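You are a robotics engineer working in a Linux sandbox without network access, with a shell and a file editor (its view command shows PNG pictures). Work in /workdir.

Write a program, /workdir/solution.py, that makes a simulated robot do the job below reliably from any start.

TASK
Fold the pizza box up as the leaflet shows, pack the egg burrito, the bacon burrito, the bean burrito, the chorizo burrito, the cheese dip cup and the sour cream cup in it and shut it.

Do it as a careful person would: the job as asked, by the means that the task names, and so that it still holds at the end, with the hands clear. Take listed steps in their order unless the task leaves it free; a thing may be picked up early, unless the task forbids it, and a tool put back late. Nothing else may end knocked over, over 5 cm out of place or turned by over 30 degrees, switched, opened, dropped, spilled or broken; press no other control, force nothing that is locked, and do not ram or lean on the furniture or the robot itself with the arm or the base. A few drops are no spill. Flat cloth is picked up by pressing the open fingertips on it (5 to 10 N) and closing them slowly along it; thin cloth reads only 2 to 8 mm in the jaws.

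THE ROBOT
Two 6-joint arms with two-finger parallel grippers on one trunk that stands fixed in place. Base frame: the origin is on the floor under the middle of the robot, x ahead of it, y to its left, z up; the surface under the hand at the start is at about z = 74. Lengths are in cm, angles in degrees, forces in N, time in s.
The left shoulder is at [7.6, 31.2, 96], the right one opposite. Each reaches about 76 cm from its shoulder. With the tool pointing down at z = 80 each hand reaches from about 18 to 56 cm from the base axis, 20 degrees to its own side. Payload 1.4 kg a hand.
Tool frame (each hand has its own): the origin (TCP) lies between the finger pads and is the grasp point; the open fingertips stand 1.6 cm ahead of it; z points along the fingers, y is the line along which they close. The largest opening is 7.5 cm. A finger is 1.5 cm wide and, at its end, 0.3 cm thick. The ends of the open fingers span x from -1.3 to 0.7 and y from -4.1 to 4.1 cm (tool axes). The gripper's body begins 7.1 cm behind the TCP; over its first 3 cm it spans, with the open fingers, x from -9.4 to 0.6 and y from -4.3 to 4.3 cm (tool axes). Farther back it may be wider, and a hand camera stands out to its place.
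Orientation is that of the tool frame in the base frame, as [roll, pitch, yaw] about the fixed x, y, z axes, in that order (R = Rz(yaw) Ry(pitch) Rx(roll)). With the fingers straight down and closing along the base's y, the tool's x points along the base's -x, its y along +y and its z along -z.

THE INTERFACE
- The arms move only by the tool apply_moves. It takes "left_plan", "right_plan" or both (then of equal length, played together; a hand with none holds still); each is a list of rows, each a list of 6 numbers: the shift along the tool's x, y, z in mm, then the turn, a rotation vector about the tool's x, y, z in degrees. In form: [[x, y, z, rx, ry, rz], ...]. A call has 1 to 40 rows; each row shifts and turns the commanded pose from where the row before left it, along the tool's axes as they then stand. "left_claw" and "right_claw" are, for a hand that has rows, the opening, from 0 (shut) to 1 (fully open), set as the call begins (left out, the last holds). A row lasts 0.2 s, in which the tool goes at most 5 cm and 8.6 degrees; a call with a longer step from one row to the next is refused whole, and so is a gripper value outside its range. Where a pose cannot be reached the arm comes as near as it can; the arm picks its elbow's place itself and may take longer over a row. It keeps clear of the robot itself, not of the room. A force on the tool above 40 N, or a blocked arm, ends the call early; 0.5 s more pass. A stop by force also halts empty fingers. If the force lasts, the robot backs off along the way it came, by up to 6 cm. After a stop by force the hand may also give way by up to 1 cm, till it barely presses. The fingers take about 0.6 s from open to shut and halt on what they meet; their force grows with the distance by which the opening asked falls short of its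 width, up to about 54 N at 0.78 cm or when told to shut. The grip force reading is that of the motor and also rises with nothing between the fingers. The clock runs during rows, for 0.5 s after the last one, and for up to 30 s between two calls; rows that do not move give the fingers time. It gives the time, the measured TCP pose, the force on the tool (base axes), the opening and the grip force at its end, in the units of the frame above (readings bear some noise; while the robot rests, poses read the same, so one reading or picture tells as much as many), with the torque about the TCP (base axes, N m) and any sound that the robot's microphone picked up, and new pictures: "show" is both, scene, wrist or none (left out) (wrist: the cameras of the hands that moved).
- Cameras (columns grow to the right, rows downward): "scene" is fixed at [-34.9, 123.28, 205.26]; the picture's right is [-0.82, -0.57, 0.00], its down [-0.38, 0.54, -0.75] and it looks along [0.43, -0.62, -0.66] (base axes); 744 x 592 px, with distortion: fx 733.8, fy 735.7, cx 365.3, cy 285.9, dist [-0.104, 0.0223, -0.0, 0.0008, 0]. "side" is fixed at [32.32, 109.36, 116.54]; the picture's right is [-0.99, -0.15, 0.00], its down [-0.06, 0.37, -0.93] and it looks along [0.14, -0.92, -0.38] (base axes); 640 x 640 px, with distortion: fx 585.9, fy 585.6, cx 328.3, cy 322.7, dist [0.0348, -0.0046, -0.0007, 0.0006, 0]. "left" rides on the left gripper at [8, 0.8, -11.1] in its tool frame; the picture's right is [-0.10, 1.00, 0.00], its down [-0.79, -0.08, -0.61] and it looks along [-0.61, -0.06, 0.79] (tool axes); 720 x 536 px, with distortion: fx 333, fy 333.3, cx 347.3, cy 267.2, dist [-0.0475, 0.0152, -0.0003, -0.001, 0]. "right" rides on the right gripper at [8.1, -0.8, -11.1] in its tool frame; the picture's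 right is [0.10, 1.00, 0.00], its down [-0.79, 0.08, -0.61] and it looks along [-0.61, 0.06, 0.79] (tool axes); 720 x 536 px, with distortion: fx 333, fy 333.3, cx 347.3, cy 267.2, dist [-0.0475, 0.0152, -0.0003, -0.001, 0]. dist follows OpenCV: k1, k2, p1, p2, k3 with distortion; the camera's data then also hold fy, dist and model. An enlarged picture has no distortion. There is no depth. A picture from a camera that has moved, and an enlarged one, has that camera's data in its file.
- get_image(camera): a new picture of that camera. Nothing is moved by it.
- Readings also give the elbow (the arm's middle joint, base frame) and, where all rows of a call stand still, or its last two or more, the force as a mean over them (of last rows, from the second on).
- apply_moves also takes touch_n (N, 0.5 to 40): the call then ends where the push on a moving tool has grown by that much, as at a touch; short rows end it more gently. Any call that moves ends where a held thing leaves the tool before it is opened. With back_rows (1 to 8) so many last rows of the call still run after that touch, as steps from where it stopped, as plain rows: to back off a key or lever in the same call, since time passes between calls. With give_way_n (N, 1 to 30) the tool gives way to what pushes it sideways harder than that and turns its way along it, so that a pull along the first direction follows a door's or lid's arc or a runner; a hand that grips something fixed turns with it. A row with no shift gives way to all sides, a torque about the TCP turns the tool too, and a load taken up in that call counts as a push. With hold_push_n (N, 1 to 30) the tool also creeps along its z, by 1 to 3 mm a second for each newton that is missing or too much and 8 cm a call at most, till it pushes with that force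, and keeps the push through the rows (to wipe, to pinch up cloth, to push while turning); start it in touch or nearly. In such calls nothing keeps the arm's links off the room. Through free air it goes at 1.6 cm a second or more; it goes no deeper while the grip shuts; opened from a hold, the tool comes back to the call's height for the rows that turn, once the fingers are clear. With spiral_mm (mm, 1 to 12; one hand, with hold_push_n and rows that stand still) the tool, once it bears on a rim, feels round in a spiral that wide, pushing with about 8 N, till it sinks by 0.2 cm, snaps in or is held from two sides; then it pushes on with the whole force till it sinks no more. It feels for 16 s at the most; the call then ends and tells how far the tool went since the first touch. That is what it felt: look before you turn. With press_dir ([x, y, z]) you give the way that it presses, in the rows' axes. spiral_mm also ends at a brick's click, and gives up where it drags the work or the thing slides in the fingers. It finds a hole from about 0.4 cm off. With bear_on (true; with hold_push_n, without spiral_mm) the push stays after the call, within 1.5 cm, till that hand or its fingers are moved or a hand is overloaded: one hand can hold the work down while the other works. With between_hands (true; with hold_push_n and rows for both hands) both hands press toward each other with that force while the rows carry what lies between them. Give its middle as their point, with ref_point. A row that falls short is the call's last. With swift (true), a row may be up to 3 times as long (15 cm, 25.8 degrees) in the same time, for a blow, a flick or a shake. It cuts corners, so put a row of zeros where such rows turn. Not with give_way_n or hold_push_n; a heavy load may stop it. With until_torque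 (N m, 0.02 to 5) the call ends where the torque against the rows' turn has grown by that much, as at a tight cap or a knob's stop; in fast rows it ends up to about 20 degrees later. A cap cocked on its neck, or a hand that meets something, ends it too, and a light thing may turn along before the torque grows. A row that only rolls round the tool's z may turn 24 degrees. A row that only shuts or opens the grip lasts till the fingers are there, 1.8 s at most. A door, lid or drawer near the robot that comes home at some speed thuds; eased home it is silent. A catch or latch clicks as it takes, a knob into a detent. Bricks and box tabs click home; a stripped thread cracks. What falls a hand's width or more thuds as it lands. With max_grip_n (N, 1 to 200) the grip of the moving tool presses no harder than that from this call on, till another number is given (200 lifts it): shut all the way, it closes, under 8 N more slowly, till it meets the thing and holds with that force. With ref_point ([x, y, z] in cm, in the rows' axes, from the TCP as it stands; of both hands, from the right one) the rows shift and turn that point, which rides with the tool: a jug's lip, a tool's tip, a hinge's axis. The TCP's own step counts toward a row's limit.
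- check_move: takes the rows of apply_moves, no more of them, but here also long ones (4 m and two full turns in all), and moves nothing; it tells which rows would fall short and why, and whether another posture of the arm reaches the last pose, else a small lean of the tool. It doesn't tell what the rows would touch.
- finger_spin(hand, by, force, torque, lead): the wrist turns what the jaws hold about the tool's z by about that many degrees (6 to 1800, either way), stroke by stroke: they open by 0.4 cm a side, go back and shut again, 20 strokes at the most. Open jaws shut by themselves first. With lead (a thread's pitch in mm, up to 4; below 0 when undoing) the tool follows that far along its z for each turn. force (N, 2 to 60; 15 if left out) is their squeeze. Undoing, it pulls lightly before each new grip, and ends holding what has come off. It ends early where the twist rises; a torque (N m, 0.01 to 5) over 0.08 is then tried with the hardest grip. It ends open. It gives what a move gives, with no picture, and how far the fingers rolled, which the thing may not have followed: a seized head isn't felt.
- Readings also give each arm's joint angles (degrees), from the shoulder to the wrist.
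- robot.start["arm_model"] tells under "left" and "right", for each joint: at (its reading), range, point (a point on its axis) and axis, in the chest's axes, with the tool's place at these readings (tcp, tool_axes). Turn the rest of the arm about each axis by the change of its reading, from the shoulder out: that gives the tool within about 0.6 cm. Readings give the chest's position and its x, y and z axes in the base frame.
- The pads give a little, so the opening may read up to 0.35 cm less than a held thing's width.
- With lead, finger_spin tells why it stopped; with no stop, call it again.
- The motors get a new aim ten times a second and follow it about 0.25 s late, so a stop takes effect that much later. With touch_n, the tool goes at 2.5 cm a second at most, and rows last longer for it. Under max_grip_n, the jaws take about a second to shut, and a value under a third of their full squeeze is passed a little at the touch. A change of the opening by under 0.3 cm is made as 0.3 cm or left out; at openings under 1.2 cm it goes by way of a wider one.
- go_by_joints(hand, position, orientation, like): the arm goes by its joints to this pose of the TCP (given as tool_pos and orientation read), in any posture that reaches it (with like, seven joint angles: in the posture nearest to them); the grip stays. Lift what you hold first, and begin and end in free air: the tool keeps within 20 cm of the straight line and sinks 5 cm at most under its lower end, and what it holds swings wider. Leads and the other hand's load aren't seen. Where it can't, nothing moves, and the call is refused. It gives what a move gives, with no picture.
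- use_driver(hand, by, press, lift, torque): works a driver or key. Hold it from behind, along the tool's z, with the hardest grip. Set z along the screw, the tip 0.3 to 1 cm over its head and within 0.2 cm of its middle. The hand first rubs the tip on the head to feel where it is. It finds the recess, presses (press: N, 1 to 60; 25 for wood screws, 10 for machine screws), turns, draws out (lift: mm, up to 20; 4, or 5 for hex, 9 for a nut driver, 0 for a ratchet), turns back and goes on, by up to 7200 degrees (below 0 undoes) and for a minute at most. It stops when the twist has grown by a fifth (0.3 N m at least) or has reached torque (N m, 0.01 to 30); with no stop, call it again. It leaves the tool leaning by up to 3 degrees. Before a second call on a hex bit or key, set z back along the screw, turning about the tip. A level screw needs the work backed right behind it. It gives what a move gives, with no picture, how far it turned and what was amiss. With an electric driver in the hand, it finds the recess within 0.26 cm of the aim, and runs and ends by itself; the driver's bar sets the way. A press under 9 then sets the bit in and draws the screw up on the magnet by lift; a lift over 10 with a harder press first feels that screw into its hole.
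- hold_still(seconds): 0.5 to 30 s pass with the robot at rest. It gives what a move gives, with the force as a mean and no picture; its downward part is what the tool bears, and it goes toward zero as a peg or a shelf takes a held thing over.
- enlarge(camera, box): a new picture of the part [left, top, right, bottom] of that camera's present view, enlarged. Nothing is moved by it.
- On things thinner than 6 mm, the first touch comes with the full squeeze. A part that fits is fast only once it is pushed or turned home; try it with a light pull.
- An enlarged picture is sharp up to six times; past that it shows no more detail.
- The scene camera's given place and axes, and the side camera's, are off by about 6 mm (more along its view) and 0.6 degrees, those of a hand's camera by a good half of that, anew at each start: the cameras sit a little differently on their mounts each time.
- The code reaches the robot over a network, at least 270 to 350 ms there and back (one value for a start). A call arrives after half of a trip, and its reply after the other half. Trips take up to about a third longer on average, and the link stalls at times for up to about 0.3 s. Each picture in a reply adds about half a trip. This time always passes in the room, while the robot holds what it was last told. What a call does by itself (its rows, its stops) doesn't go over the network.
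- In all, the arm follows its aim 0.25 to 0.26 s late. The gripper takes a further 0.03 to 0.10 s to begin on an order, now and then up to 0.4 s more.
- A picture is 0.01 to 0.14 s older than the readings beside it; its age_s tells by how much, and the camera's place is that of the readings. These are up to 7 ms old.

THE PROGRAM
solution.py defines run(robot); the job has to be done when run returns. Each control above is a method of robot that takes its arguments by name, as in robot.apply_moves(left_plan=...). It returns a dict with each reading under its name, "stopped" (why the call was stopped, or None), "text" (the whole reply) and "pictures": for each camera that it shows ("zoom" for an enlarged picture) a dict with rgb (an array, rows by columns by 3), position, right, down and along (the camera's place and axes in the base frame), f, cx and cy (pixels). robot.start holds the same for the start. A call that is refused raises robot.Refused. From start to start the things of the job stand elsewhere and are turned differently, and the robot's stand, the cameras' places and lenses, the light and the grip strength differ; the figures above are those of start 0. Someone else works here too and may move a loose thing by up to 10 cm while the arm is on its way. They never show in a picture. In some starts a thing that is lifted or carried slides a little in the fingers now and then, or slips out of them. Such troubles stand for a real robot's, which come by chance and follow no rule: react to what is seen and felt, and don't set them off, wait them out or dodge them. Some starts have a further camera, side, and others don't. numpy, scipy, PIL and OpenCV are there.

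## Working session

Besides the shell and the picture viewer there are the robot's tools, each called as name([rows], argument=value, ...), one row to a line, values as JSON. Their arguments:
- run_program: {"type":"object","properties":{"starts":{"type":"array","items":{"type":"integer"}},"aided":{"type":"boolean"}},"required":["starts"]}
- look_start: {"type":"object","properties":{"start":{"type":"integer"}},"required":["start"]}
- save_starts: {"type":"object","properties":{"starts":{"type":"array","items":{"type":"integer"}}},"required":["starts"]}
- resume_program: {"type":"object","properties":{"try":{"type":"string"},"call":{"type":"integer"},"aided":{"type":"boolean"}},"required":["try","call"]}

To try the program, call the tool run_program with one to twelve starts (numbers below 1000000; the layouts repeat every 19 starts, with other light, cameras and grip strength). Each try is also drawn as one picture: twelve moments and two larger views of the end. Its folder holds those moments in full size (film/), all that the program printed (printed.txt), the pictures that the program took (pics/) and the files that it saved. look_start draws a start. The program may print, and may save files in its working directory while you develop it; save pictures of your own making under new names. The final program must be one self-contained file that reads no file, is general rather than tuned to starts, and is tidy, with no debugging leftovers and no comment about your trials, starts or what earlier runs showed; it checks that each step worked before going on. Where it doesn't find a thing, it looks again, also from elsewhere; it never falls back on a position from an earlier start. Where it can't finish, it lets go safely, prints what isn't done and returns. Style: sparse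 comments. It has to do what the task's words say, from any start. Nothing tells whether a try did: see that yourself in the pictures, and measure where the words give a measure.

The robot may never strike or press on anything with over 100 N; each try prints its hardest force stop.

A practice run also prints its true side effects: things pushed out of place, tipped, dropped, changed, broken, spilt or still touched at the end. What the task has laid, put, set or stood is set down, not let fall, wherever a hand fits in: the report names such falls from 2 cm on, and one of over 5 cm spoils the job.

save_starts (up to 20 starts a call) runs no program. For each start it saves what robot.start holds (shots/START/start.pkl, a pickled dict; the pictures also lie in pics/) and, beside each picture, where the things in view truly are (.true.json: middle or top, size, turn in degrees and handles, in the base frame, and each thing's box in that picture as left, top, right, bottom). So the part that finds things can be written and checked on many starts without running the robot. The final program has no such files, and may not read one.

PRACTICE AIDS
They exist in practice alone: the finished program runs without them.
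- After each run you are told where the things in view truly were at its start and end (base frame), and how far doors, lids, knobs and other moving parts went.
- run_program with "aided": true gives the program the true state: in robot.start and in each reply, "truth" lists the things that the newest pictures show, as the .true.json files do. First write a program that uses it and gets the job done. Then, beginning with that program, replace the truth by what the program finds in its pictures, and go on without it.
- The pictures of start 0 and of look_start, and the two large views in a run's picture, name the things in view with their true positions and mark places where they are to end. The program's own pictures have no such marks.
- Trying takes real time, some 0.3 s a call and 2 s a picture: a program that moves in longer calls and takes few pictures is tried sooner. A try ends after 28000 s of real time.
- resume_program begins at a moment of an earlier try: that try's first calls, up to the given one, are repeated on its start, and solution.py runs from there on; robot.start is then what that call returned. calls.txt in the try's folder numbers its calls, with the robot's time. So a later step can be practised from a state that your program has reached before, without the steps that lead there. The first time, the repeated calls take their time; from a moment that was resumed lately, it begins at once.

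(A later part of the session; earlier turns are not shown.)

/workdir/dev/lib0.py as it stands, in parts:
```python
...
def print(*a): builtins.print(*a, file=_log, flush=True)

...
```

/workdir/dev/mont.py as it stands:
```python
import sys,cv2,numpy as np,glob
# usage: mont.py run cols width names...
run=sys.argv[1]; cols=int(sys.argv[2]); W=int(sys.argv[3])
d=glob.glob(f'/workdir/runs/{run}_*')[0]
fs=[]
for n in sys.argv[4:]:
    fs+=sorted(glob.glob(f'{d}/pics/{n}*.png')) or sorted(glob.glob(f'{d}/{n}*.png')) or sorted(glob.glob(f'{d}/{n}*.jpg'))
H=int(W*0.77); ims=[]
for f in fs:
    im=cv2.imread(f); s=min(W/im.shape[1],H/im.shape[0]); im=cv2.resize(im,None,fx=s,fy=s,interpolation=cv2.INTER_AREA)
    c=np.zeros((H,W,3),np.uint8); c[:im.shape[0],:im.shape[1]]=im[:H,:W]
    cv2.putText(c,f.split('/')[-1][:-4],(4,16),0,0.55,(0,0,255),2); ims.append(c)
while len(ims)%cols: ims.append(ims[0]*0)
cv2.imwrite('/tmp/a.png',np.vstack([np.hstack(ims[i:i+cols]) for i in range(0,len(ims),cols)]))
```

```bash
cd /workdir; cut -c1-150 runs/026_start0/log.txt; python dev/mont.py 026 4 400 '0[4-9]*right'
```

```text
#2  l t=92.7 p=[45.39  4.84 82.91] err=[-0.4  0.4 -0.1] rot=[1. 0. 1.] F=[ 0.4 -0.7 -1.3  0. ] Fr=0.6 w=0.0 g=41.4
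#3  l t=94.1 p=[45.54  5.15 77.28] err=[0.  0.3 0.2] rot=[ 0. -1.  0.] F=[-0.3 -0.4 -1.7  0. ] Fr=0.8 w=0.0 g=41.7
#4  l t=96.9 p=[45.54  5.14 76.06] err=[0.  0.3 1.4] rot=[ 1. -0.  0.] F=[ 1.7 -1.5 -6.8  0. ] Fr=6.2 w=0.0 g=42.1
#5 hold l t=99.8 p=[44.85  5.54 75.25] err=[ 7.7 -4.7  7.1] rot=[ -9. -16.  -0.] F=[ -0.6   0.4 -25.9   0. ] Fr=26.8 w=0.0 g=42.0
   gap 2.1 at #6  row 22
#6  r t=105.7 p=[26.99 -2.67 76.14] err=[0.4 0.3 0.5] rot=[ 1. -0.  0.] F=[ 0.2  1.5 -3.5  0. ] Fr=2.7 w=0.0 g=41.5
    ls=24 lfe=0 [42.2, 2.4, 74.1] 16.0 0
   gap 1.5 at #7 a27 row 1
   gap 0.6 at #7 a27 row 2
   gap -0.2 at #7 a27 row 3
#7 a27 r t=107.5 p=[27.49 -2.7  76.39] err=[-2.5 -1.6 -1.3] rot=[-3.  5. -0.] F=[ 2.5  0.5  1.8 -0. ] Fr=0.2 w=0.0 g=41.4
    ls=27 lfe=0 [42.2, 2.4, 74.1] 16.0 0
#8 a32 r t=109.4 p=[27.74 -2.65 76.7 ] err=[-4.  -2.2 -2.1] rot=[-5.  9.  0.] F=[ 4.7  1.   2.8 -0. ] Fr=-0.3 w=0.0 g=41.9
    ls=31 lfe=0 [42.2, 2.4, 74.1] 16.0 0
#9 a40 r t=111.2 p=[28.12 -2.57 77.24] err=[-4.8 -2.5 -2.6] rot=[-6. 11.  0.] F=[ 5.6  1.   3.  -0. ] Fr=0.5 w=0.0 g=40.9
    ls=37 lfe=0 [42.2, 2.4, 74.1] 16.0 0
#10 a50 r t=113.0 p=[28.83 -2.41 78.03] err=[-5.5 -2.8 -2.9] rot=[-7. 13.  0.] F=[ 6.5  1.9  2.  -0. ] Fr=1.2 w=0.0 g=41.7
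    ls=48 lfe=0 [42.3, 2.4, 74.1] 16.0 0
   gap -0.8 at #11 a60 row 2
#11 a60 r t=114.9 p=[29.88 -2.12 78.83] err=[-5.2 -2.7 -2.7] rot=[-6. 12. -0.] F=[ 6.3  2.4  0.4 -0. ] Fr=1.8 w=0.0 g=41.8
    ls=62 lfe=0 [42.3, 2.4, 74.1] 16.0 0
   gap -1.4 at #12 a70 row 1
#12 a70 r t=116.7 p=[32.83 -1.18 79.98] err=[-3.8 -2.2 -2.4] rot=[-5.  9. -1.] F=[ 4.1  2.1  1.  -0. ] Fr=-1.9 w=0.0 g=41.7
    ls=95 lfe=0 [42.3, 2.4, 74.1] 16.0 0
   gap -2.0 at #13 a80 row 1
#13 a80 r t=118.6 p=[32.96 -1.12 80.1 ] err=[-4.6 -2.3 -2.5] rot=[-5.  9. -1.] F=[ 4.   1.3  0.8 -0. ] Fr=-1.1 w=0.0 g=41.5
    ls=96 lfe=0 [42.3, 2.4, 74.1] 16.0 0
#14 a90 r t=120.5 p=[32.97 -1.11 80.1 ] err=[-5.6 -2.5 -2.6] rot=[-5.  9. -1.] F=[ 3.9  0.8  0.1 -0. ] Fr=-1.4 w=0.0 g=41.2
    ls=97 lfe=0 [42.3, 2.4, 74.1] 16.0 0
#15  r t=123.3 p=[24.69 -3.65 77.41] err=[-1.4 -0.5 -0.9] rot=[-1.  0. -0.] F=[-0.2 -4.7  8.1 -0. ] Fr=-1.0 w=0.0 g=41.5
    ls=54 lfe=0 [42.3, 2.4, 74.1] 16.0 0
```

```bash
cd /workdir; python - <<'E'
import json,glob
for n in range(19):
    T={}
    for f in glob.glob(f'shots/{n}/pics/*.true.json'):
        j=json.load(open(f)); j=j['things'] if isinstance(j,dict) and 'things' in j else j
        for t in j: T[t['name']]=t
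    if n==0: print(T.get('pizza box leaflet'),T['egg burrito'],[k for k in T if 'pizza' not in k])
    f=lambda k,y=True:(f"({T[k]['centre'][0]:.0f},{T[k]['centre'][1]:.0f}"+(f",{T[k]['yaw']:.0f})" if y else ')')) if k in T else '-'
    print(n,f('pizza box'),'L',f('pizza box leaflet'),'B',*[f(k+' burrito') for k in('egg','bacon','bean','chorizo')],'C',f('cheese dip cup',0),f('sour cream cup',0))
E
cat dev/top.py | head -40; ls pics
```

```text
None {'name': 'egg burrito', 'centre': [49.9, -29.0, 75.8], 'size': [11.2, 4.2, 3.6], 'yaw': -33.0, 'tilt': 0, 'foot_top_z': [74.0, 77.6]} ['egg burrito', 'bacon burrito', 'bean burrito', 'chorizo burrito', 'cheese dip cup', 'sour cream cup']
0 (46,11,0) L - B (50,-29,-33) (33,-22,73) (69,-12,-152) (71,-29,102) C (69,50) (44,63)
1 (34,-2,28) L - B (43,-31,87) (28,-34,49) (59,-34,77) (58,-18,78) C (51,25) (51,44)
2 (39,10,10) L - B (40,-36,-17) (45,-22,-94) (63,-7,169) (73,-19,-62) C (62,46) (51,52)
3 (38,-8,-2) L - B (24,-49,69) (34,-45,-94) (41,-39,-94) (56,-41,90) C (50,36) (40,38)
4 (40,2,-9) L - B (31,-31,120) (36,-43,25) (54,-33,-90) (64,-29,80) C (68,34) (60,41)
5 (37,-4,5) L - B (30,-45,-155) (24,-33,7) (41,-36,-84) (52,-30,122) C (56,22) (54,46)
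6 (29,-8,7) L - B (18,-53,-59) (26,-44,-90) (35,-47,-120) (51,-46,148) C (55,24) (51,36)
7 (46,-11,27) L - B (35,-34,-34) (50,-42,116) (68,-19,-134) (66,-36,-112) C (51,45) (59,45)
8 (33,-0,31) L - B (25,-37,64) (62,-31,136) (45,-37,-152) (58,7,78) C (35,50) (37,39)
9 (40,9,7) L - B (34,-23,88) (40,-35,-174) (54,-26,-83) (67,-27,76) C (55,55) (66,40)
10 (39,-1,25) L - B (31,-44,-110) (26,-30,110) (59,-36,59) (43,-40,118) C (62,28) (72,32)
11 (46,2,-24) L - B (34,-32,-151) (52,-32,-80) (65,-30,-48) (65,-11,-90) C (60,50) (44,56)
12 (42,5,25) L - B (23,-27,67) (33,-33,-87) (46,-33,-81) (54,-26,93) C (60,47) (42,47)
13 (36,-9,5) L - B (24,-36,-180) (35,-40,-86) (44,-43,-90) (62,-26,152) C (42,43) (58,44)
14 (51,-8,26) L - B (34,-44,133) (41,-57,165) (49,-40,153) (70,-34,-167) C (46,42) (69,14)
15 (41,-10,32) L - B (63,-36,109) (38,-47,18) (35,-37,15) (55,-33,-93) C (68,30) (55,25)
16 (43,-14,2) L - B (39,-43,165) (50,-48,-85) (60,-43,-81) (70,-31,82) C (47,41) (67,33)
17 (34,-14,-12) L - B (23,-44,36) (38,-48,-70) (50,-53,-3) (52,-39,-12) C (58,-4) (39,38)
18 (32,-8,10) L - B (23,-50,55) (33,-41,-103) (63,-43,34) (44,-45,-100) C (48,42) (47,24)
import numpy as np,cv2,pickle
def project(c,P):
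    d=P-c['position']; z=d@c['along']; x=d@c['right']/z; y=d@c['down']/z
    k=c.get('dist',np.zeros(5)); r2=x*x+y*y; g=1+k[0]*r2+k[1]*r2*r2
    xd=x*g+2*k[2]*x*y+k[3]*(r2+2*x*x); yd=y*g+k[2]*(r2+2*y*y)+2*k[3]*x*y
    return np.stack([c['cx']+c['f']*xd,c['cy']+c.get('fy',c['f'])*yd],-1),z
def topview(c,x0=0,x1=100,y0=-75,y1=75,s=3.2,z=74.1):
    X,Y=np.meshgrid(np.arange(x1,x0,-1/s),np.arange(y1,y0,-1/s),indexing='ij')
    uv,d=project(c,np.stack([X,Y,X*0+z],-1)); uv[d<1]=-9
    return cv2.remap(c['rgb'],uv[...,0].astype('f4'),uv[...,1].astype('f4'),cv2.INTER_LINEAR)
if __name__=='__main__':
    ims=[]
    for i in range(19):
        S=pickle.load(open(f'/workdir/shots/{i}/start.pkl','rb'))
        im=topview(S['pictures']['scene'])[...,::-1].copy()
        for x in range(0,101,20): cv2.line(im,(0,int((100-x)*3.2)),(480,int((100-x)*3.2)),(255,100,0),1)
        for y in range(-60,61,20): cv2.line(im,(int((75-y)*3.2),0),(int((75-y)*3.2),320),(255,100,0),1)
        cv2.putText(im,str(i),(5,25),0,.9,(0,0,255),2); ims.append(im)
    ims.append(im*0)
    cv2.imwrite('/tmp/a.png',np.vstack([np.hstack(ims[r*4:r*4+4]) for r in range(5)]))
```

```bash
cd /workdir; ls; ls dev; cat dev/lib0.py
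```

```text
dev
log.txt
pics
runs
shots
solution.py
start0
__pycache__
chk.py
dry.py
fitc.py
fitk.py
kin.py
lib0.py
log.txt
mont.py
top.py
import numpy as np, pickle, math
from scipy.spatial.transform import Rotation as Rot

def rotv(v): return Rot.from_rotvec(np.radians(np.asarray(v, float))).as_matrix()
def Rz(a): return rotv([0, 0, a])
def Ry(a): return rotv([0, a, 0])
def Rx(a): return rotv([a, 0, 0])
def unit(v):
    v = np.asarray(v, float); return v / np.linalg.norm(v)
def frame(z, y=None, x=None):
    z = unit(z)
    if y is not None:
        x = unit(np.cross(y, z))
    else:
        x = unit(np.asarray(x, float) - z * np.dot(x, z))
    return np.column_stack([x, np.cross(z, x), z])
DOWN = np.diag([-1., 1, -1])
LO = np.array([-148, -88, 2, -88, 2, -118.]); HI = np.array([173, 118, 175, 88, 178, 118.])
def ik(side, p, R):
    sg = 1 if side == 'left' else -1
    w = np.asarray(p) - 4.4 * R[:, 0] - 16.63 * R[:, 2]
    d = w[:2] - [6, 30 * sg]
    az = math.atan2(d[1], d[0])
    Rl = Rz(-math.degrees(az)) @ R
    z = Rl[:, 2]
    yaw = math.asin(np.clip(z[1], -1, 1))
    pitch = math.atan2(-z[2], z[0])
    R0 = Ry(math.degrees(pitch)) @ Rz(math.degrees(yaw)) @ np.array([[0, 0, 1.], [0, 1, 0], [-1, 0, 0]])
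    E = R0.T @ Rl
    roll = math.atan2(E[1, 0], E[0, 0])
    r = np.hypot(*d) - 2 - 7.4 * math.cos(pitch); h = w[2] - 96 + 7.4 * math.sin(pitch)
    L1, L2 = 26.4, math.hypot(24.5, 6); D = math.hypot(r, h)
    slack = L1 + L2 - D
    c = np.clip((L1 ** 2 + D ** 2 - L2 ** 2) / (2 * L1 * D), -1, 1)
    a1 = math.atan2(h, r) + math.acos(c)
    e = np.array([L1 * math.cos(a1), L1 * math.sin(a1)])
    a2 = math.atan2(h - e[1], r - e[0]) - math.atan2(6, 24.5)
    q2 = 90 - math.degrees(a1); q4 = 90 - math.degrees(a2) - q2
    q5 = math.degrees(pitch) + math.degrees(a2)
    q = np.array([-sg * math.degrees(az), q2, q4, q5, 90 + sg * math.degrees(yaw), -sg * math.degrees(roll)])
    return q, min(slack * 4, (q - LO).min(), (HI - q).min())


KJ = np.array([80, 80, 80, 10, 10, 10.])
def fk(side, q):
    sg = 1 if side == 'left' else -1
    R = Rz(-sg * q[0]); p = np.array([6, 30. * sg, 96]) + R @ [2, 0, 0]
    J = [(np.array([6, 30. * sg, 96]), np.array([0, 0, -sg])), (p, R[:, 1])]
    R = R @ Ry(q[1]); p = p + R @ [0, 0, 26.4]; J.append((p, R[:, 1]))
    R = R @ Ry(q[2] - 90); p = p + R @ [24.5, 0, 6]; J.append((p, R[:, 1]))
    R = R @ Ry(q[3]); p = p + R @ [7.4, 0, 0]; J.append((p, sg * R[:, 2]))
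    R = R @ Rz(sg * (q[4] - 90)) @ np.array([[0, 0, 1.], [0, 1, 0], [-1, 0, 0]]); J.append((p, -sg * R[:, 2]))
    R = R @ Rz(-sg * q[5])
    return p + R @ [4.4, 0, 16.63], R, J
def loaded(side, p, R, F, at=None):
    """the command under which the tool stays at p, R while it pushes with F at the point at"""
    q, _ = ik(side, p, R); J = fk(side, q)[2]; at = p if at is None else at
    tau = np.array([np.dot(np.cross(a, (at - o) / 100), F) for o, a in J])
    return fk(side, q + np.degrees(tau / KJ))[:2]
def tip(side, P, R, F=(0, 0, 0), n=None, off=(0, 0, 1.6)):
    P = np.asarray(P, float)
    w = loaded(side, P - R @ np.asarray(off, float), R, np.asarray(F, float), P)
    return (*w, n) if n else w
DATA = []
class Bot:
    def __init__(s, robot):
        s.r = robot; s.last = robot.start; s.cmd = {}; s.n = 0; s.least = 3; s.cams = dict(robot.start.get('pictures') or {})
        for h in ('left', 'right'): s.cmd[h] = s.meas(h)
        s.truth = {t['name']: t for t in robot.start.get('truth', [])}
    def meas(s, h):
        return np.array(s.last[h + '_tool_pos']), Rot.from_euler('xyz', s.last[h + '_orientation'], degrees=True).as_matrix()
    def rows(s, h, way, v, w):
        p, R = s.cmd[h]; out = []
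        for (p1, R1, *k) in way:
            p1 = np.asarray(p1, float)
            rv = Rot.from_matrix(R.T @ R1).as_rotvec()
            n = k[0] if k else max(1, math.ceil(max(np.linalg.norm(p1 - p) / v, np.degrees(np.linalg.norm(rv)) / w)))
            n = max(n, math.ceil(np.linalg.norm(p1 - p) / 4.5), math.ceil(np.degrees(np.linalg.norm(rv)) / 8))
            for i in range(1, n + 1):
                out.append((p + (p1 - p) * i / n, R @ Rot.from_rotvec(rv * i / n).as_matrix()))
            p, R = p1, R1
        return out
    def go(s, left=None, right=None, v=3.0, w=7.0, lc=None, rc=None, show=None, tag='', **kw):
        P = {h: s.rows(h, way, v, w) for h, way in (('left', left), ('right', right)) if way is not None}
        n = max(len(x) for x in P.values())
        for h in P:
            m = min((ik(h, p, R) for p, R in P[h]), key=lambda t: t[1])
            if m[1] < 0: raise RuntimeError(f'REACH {h} {np.round(m[0])} {m[1]:.1f} {tag}')
        for h in P: P[h] += [P[h][-1]] * (n - len(P[h]))
        for i in range(n):
            at = {h: P[h][i] if h in P else s.cmd[h] for h in ('left', 'right')}
            g = min(gap(at['left'], at['right']), *(bar(h, *at[h]) for h in P))
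            if g < s.least - .5: s.least = g; print(f'   gap {g:.1f} at #{s.n + 1} {tag} row {i}')
        for i in range(0, n, 40):
            a = dict(kw)
            for h in P:
                p, R = s.cmd[h]; rows = []
                for p1, R1 in P[h][i:i + 40]:
                    rows.append([*(R.T @ (p1 - p) * 10), *np.degrees(Rot.from_matrix(R.T @ R1).as_rotvec())]); p, R = p1, R1
                a[h + '_plan'] = [[round(float(x), 4) for x in r] for r in rows]; s.cmd[h] = (p, R)
                c = lc if h == 'left' else rc
                if c is not None: a[h + '_claw'] = c
            if show and i + 40 >= n: a['show'] = show
            s.take(s.r.apply_moves(**a))
            if 'out of reach' in s.last['text']: raise RuntimeError('SHORT ' + tag)
            if 'now the measured one' in s.last['text']:
                for h in P: s.cmd[h] = s.meas(h)
            if s.last['stopped']: break
        s.report(P, tag)
        return s.last
    def take(s, r):
        s.n += 1
        if 'left_tool_pos' in r: s.last = r
        extra = [l for l in r['text'].split('\n') if not l.startswith(('left_', 'right_', 't:', 'chest', 'head', 'left joints', 'right joints', 'stops so far'))]
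        if extra and 'left_tool_pos' in r: print('   TXT', extra)
        for t in r.get('truth', []) or []: s.truth[t['name']] = t
        return r
    def report(s, hs, tag):
        for h in hs:
            p, R = s.meas(h); pc, Rc = s.cmd[h]
            DATA.append((h, p, R, pc, Rc, s.last[h + '_joint angles'], s.last[h + '_contact_force'], s.last[h + '_wrist_torque'])); pickle.dump(DATA, open('data.pkl', 'wb'))
            print(f"#{s.n} {tag} {h[0]} t={s.last['t']} p={np.round(p,2)} err={np.round(p-pc,1)} rot={np.round(np.degrees(Rot.from_matrix(R@Rc.T).as_rotvec()),0)} F={np.round(s.force(h),1)} Fr={s.last[h+'_contact_force'][2]} w={s.last[h+'_gripper_width']} g={s.last[h+'_gripper_force']}")
    def force(s, h):
        p, R = s.meas(h); q, _ = ik(h, p, R); qc, _ = ik(h, *s.cmd[h]); at = p + 1.6 * R[:, 2]
        A = np.array([[*np.cross(a, (at - o) / 100), a @ R[:, 0]] for o, a in fk(h, q)[2]])
        w = 1 / np.array([.4, .7, 1., .1, .1, .07])
        A = np.vstack([A * w[:, None], [0, 0, 0, 1 / (.01 + .05 * s.last[h + '_gripper_width'])]])
        return np.linalg.lstsq(A, np.append(np.radians(qc - q) * KJ * w, 0), rcond=None)[0]
    def pic(s, cam): return s.take(s.r.get_image(camera=cam))['pictures'][cam]
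    def zoom(s, cam, box): return s.take(s.r.enlarge(camera=cam, box=[int(x) for x in box]))['pictures']['zoom']
    def zoom_at(s, cam, P, rad):
        if cam not in s.cams: s.cams[cam] = s.pic(cam)
        c = s.cams[cam]; d = np.asarray(P) - c['position']; z = d @ c['along']
        u = c['cx'] + c['f'] * (d @ c['right']) / z; v = c['cy'] + c['f'] * (d @ c['down']) / z; k = c['f'] * rad / z
        H, W = c['rgb'].shape[:2]
        return s.zoom(cam, [max(0, u - k), max(0, v - k * .8), min(W, u + k), min(H, v + k * .8)])
    def box(s):
        t = s.truth['pizza box']; c = np.array([*t['centre'][:2], 74.0]); R = Rz(t['yaw'])
        return (lambda u, v, z=0: c + R @ [u, v, z]), R
    def angles(s):
        print('   ', ' '.join(f"{''.join(w[0] for w in n[10:].split())}={t['now']:.0f}" for n, t in s.truth.items() if 'now' in t and abs(t['now']) > .4), s.truth['pizza box']['centre'], s.truth['pizza box']['yaw'], s.truth['pizza box']['tilt'])

def lean(az, tilt, roll=0):
    """tool leaning by tilt so that it points toward azimuth az; camera side toward az+180+roll"""
    return Rz(az) @ Ry(-tilt) @ Rz(roll) @ DOWN
import builtins
_log = open('log.txt', 'w')
def print(*a): builtins.print(*a, file=_log, flush=True)

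def settle(b, h, p, R, tol=.15, n=4, **kw):
    """bring the measured pose to p, R by correcting the command"""
    b.go(**{h: [(p, R)]}, **kw)
    for i in range(n):
        pm, Rm = b.meas(h); e = p - pm
        if np.linalg.norm(e) < tol: break
        pc, Rc = b.cmd[h]
        b.go(**{h: [(pc + e * .9, Rc, 2)]}, tag='fix')
def hold(b, h, P, R, F, off=(0, 0, 1.6)):
    off = np.asarray(off, float)
    b.go(**{h: [(P + [0, 0, 1.2] - R @ off, R)]})
    b.go(**{h: [(P + [0, 0, -1.2] - R @ off, R, 10)]})
    pm, Rm = b.meas(h)
    b.go(**{h: [(*loaded(h, pm, R, np.array([0, 0, -F]), pm + R @ off), 10)]}, tag='hold')
def az_of(h, P): return math.degrees(math.atan2(P[1] - (30 if h == 'left' else -30), P[0] - 6))

def best(h, p, Rs): return max(Rs, key=lambda R: ik(h, p, R)[1])
np.set_printoptions(suppress=True)

HAND = np.array([(0, y, 0, .8) for y in (-3.8, 3.8)] + [(x, y, -8, 1.6) for x in (-8.9, -4.4, -1.4) for y in (-5.7, 0, 5.7)] + [(-2, y, -4, 1.5) for y in (-4, 4)]
                + [(-4.4, 0, -12, 3.8), (-4.4, 0, -16.6, 3.6), (4, 0, -11.5, 1.2), (9.2, .8, -12, 2.5)])
def balls(h, p, R):
    sg = 1 if h == 'left' else -1; q = ik(h, p, R)[0]; J = fk(h, q)[2]
    Ru = Rz(-sg * q[0]) @ Ry(q[1]); Rf = Ru @ Ry(q[2] - 90); Rw = Rf @ Ry(q[3])
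    parts = [(p, R * [1, sg, 1], HAND), (J[3][0], Rw, np.array([(0, 0, 0, 4.2), (7.2, 0, 4.8, 4.2)])),
             (J[2][0], Rf, np.array([(0, 0, 0, 5.2), (3, 0, 6, 4.6)] + [(x, 0, 6, 4.8) for x in (8, 12, 16, 20)])),
             (J[2][0], Ru, np.array([(0, 0, z, 5) for z in (-5, -10, -15)]))]
    return np.vstack([o + L[:, :3] @ M.T for o, M, L in parts]), np.concatenate([L[:, 3] for o, M, L in parts])
def gap(l, r):
    A, ra = balls('left', *l); B, rb = balls('right', *r)
    return (np.linalg.norm(A[:, None] - B, axis=2) - ra[:, None] - rb).min()
def bar(h, p, R):
    c, r = balls(h, p, R); c, r = c[:19], r[:19]
    return (np.hypot(np.maximum(c[:, 0] - 16.6, 0), np.maximum(np.maximum(83.5 - c[:, 2], c[:, 2] - 92), 0)) - r).min()
up=np.array([0,0,1.])
def hover(h,p,R,z=12,a=20): return p+[0,0,z],Rz(az_of(h,p))@Ry(-a)@Rz(-az_of(h,p))@R
```

```bash
cd /workdir; cat solution.py; cat dev/dry.py; cat dev/mont.py; cat dev/top.py; ls runs
```

```text
import sys; sys.path.insert(0,'/workdir/dev')
from lib0 import *
def run(robot):
    b=Bot(robot); b.pic('left'); W,B=b.box()
    Rr=B@Rz(90)@DOWN@Ry(-34); Rl=B@Ry(-5)@Rz(-90)@DOWN@Ry(-16)
    b.go(left=[hover('left',W(4,1,0),Rl,9,10)],lc=0); hold(b,'left',W(4,1,.3),Rl,28)
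    b.go(right=[(W(-17,-15,16),Rr),tip('right',W(-16.5,0,8),Rr),tip('right',W(-16.5,0,.3),Rr)],rc=0,show='wrist'); b.angles(); W,B=b.box()
    u=B[:,0]
    for a,F in ((27,3),(32,5),(40,6),(50,7),(60,7),(70,8),(80,8),(90,8)):
        c,s=np.cos(np.radians(a)),np.sin(np.radians(a))
        b.go(right=[tip('right',W(-10.7-5.55*c,0,5.55*s-1.5),Rr,u*F+2*up,n=4)],show='wrist',tag=f'a{a}'); b.angles()
    b.go(right=[tip('right',W(-17,0,3),Rr,n=8)],show='wrist'); b.angles()
import sys,pickle,json,glob,os,runpy,numpy as np
from scipy.spatial.transform import Rotation as Rot
os.makedirs('/tmp/dry',exist_ok=True); os.chdir('/tmp/dry')
n=sys.argv[1]
class Mock:
    Refused=Exception
    def __init__(s):
        s.start=pickle.load(open(f'/workdir/shots/{n}/start.pkl','rb')); T={}
        for f in glob.glob(f'/workdir/shots/{n}/pics/*.true.json'):
            j=json.load(open(f)); j=j['things'] if isinstance(j,dict) and 'things' in j else j
            for t in j: T[t['name']]=t
        for k in ['left side','right side','left front ear','right front ear','left back ear','right back ear','front wall','wall top','inner wall','back wall','lid','left lid wing','right lid wing','lid flap']: T['pizza box '+k]=dict(name='pizza box '+k,now=90)
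        if len(sys.argv)>2: x,y,a=map(float,sys.argv[2:5]); T['pizza box'].update(centre=[x,y,74.1],yaw=a)
        s.start['truth']=list(T.values()); s.r=dict(s.start); s.r['text']=''; s.r['stopped']=None
    def apply_moves(s,**k):
        s.r=dict(s.r)
        for h in('left','right'):
            p=np.array(s.r[h+'_tool_pos']); R=Rot.from_euler('xyz',s.r[h+'_orientation'],degrees=True).as_matrix()
            for r in k.get(h+'_plan',[]):
                assert np.linalg.norm(r[:3])<=50 and np.linalg.norm(r[3:])<=8.6,('step',h,r)
                p=p+R@np.array(r[:3])/10; R=R@Rot.from_rotvec(r[3:],degrees=True).as_matrix()
            s.r[h+'_tool_pos']=list(p); s.r[h+'_orientation']=list(Rot.from_matrix(R).as_euler('xyz',degrees=True))
            if h+'_claw' in k: s.r[h+'_gripper_width']=k[h+'_claw']*7.5 or (5.3 if 'max_grip_n' in k else 0)
        return s.r
    def get_image(s,camera): return dict(s.r,pictures={camera:s.start['pictures'].get(camera,s.start['pictures']['scene'])})
    def enlarge(s,camera,box): return dict(s.r,pictures={'zoom':None})
    def hold_still(s,seconds): return s.r
runpy.run_path('/workdir/solution.py')['run'](Mock()); print('dry ok')
import sys,cv2,numpy as np,glob
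# usage: mont.py run cols width names...
run=sys.argv[1]; cols=int(sys.argv[2]); W=int(sys.argv[3])
d=glob.glob(f'/workdir/runs/{run}_*')[0]
fs=[]
for n in sys.argv[4:]:
    fs+=sorted(glob.glob(f'{d}/pics/{n}*.png')) or sorted(glob.glob(f'{d}/{n}*.png')) or sorted(glob.glob(f'{d}/{n}*.jpg'))
H=int(W*0.77); ims=[]
for f in fs:
    im=cv2.imread(f); s=min(W/im.shape[1],H/im.shape[0]); im=cv2.resize(im,None,fx=s,fy=s,interpolation=cv2.INTER_AREA)
    c=np.zeros((H,W,3),np.uint8); c[:im.shape[0],:im.shape[1]]=im[:H,:W]
    cv2.putText(c,f.split('/')[-1][:-4],(4,16),0,0.55,(0,0,255),2); ims.append(c)
while len(ims)%cols: ims.append(ims[0]*0)
cv2.imwrite('/tmp/a.png',np.vstack([np.hstack(ims[i:i+cols]) for i in range(0,len(ims),cols)]))
import numpy as np,cv2,pickle
def project(c,P):
    d=P-c['position']; z=d@c['along']; x=d@c['right']/z; y=d@c['down']/z
    k=c.get('dist',np.zeros(5)); r2=x*x+y*y; g=1+k[0]*r2+k[1]*r2*r2
    xd=x*g+2*k[2]*x*y+k[3]*(r2+2*x*x); yd=y*g+k[2]*(r2+2*y*y)+2*k[3]*x*y
    return np.stack([c['cx']+c['f']*xd,c['cy']+c.get('fy',c['f'])*yd],-1),z
def topview(c,x0=0,x1=100,y0=-75,y1=75,s=3.2,z=74.1):
    X,Y=np.meshgrid(np.arange(x1,x0,-1/s),np.arange(y1,y0,-1/s),indexing='ij')
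    uv,d=project(c,np.stack([X,Y,X*0+z],-1)); uv[d<1]=-9
    return cv2.remap(c['rgb'],uv[...,0].astype('f4'),uv[...,1].astype('f4'),cv2.INTER_LINEAR)
if __name__=='__main__':
    ims=[]
    for i in range(19):
        S=pickle.load(open(f'/workdir/shots/{i}/start.pkl','rb'))
        im=topview(S['pictures']['scene'])[...,::-1].copy()
        for x in range(0,101,20): cv2.line(im,(0,int((100-x)*3.2)),(480,int((100-x)*3.2)),(255,100,0),1)
        for y in range(-60,61,20): cv2.line(im,(int((75-y)*3.2),0),(int((75-y)*3.2),320),(255,100,0),1)
        cv2.putText(im,str(i),(5,25),0,.9,(0,0,255),2); ims.append(im)
    ims.append(im*0)
    cv2.imwrite('/tmp/a.png',np.vstack([np.hstack(ims[r*4:r*4+4]) for r in range(5)]))
002_start6
003_start0
004_start0
005_start0
006_start0
007_start0
008_start0
009_start0
010_start0
011_start0
012_start0
013_start0
014_start0
015_start0
016_start5
017_start4
018_start5
019_start5
020_start5
021_start5
022_start5
023_start0
024_start0
025_start5
026_start0
```

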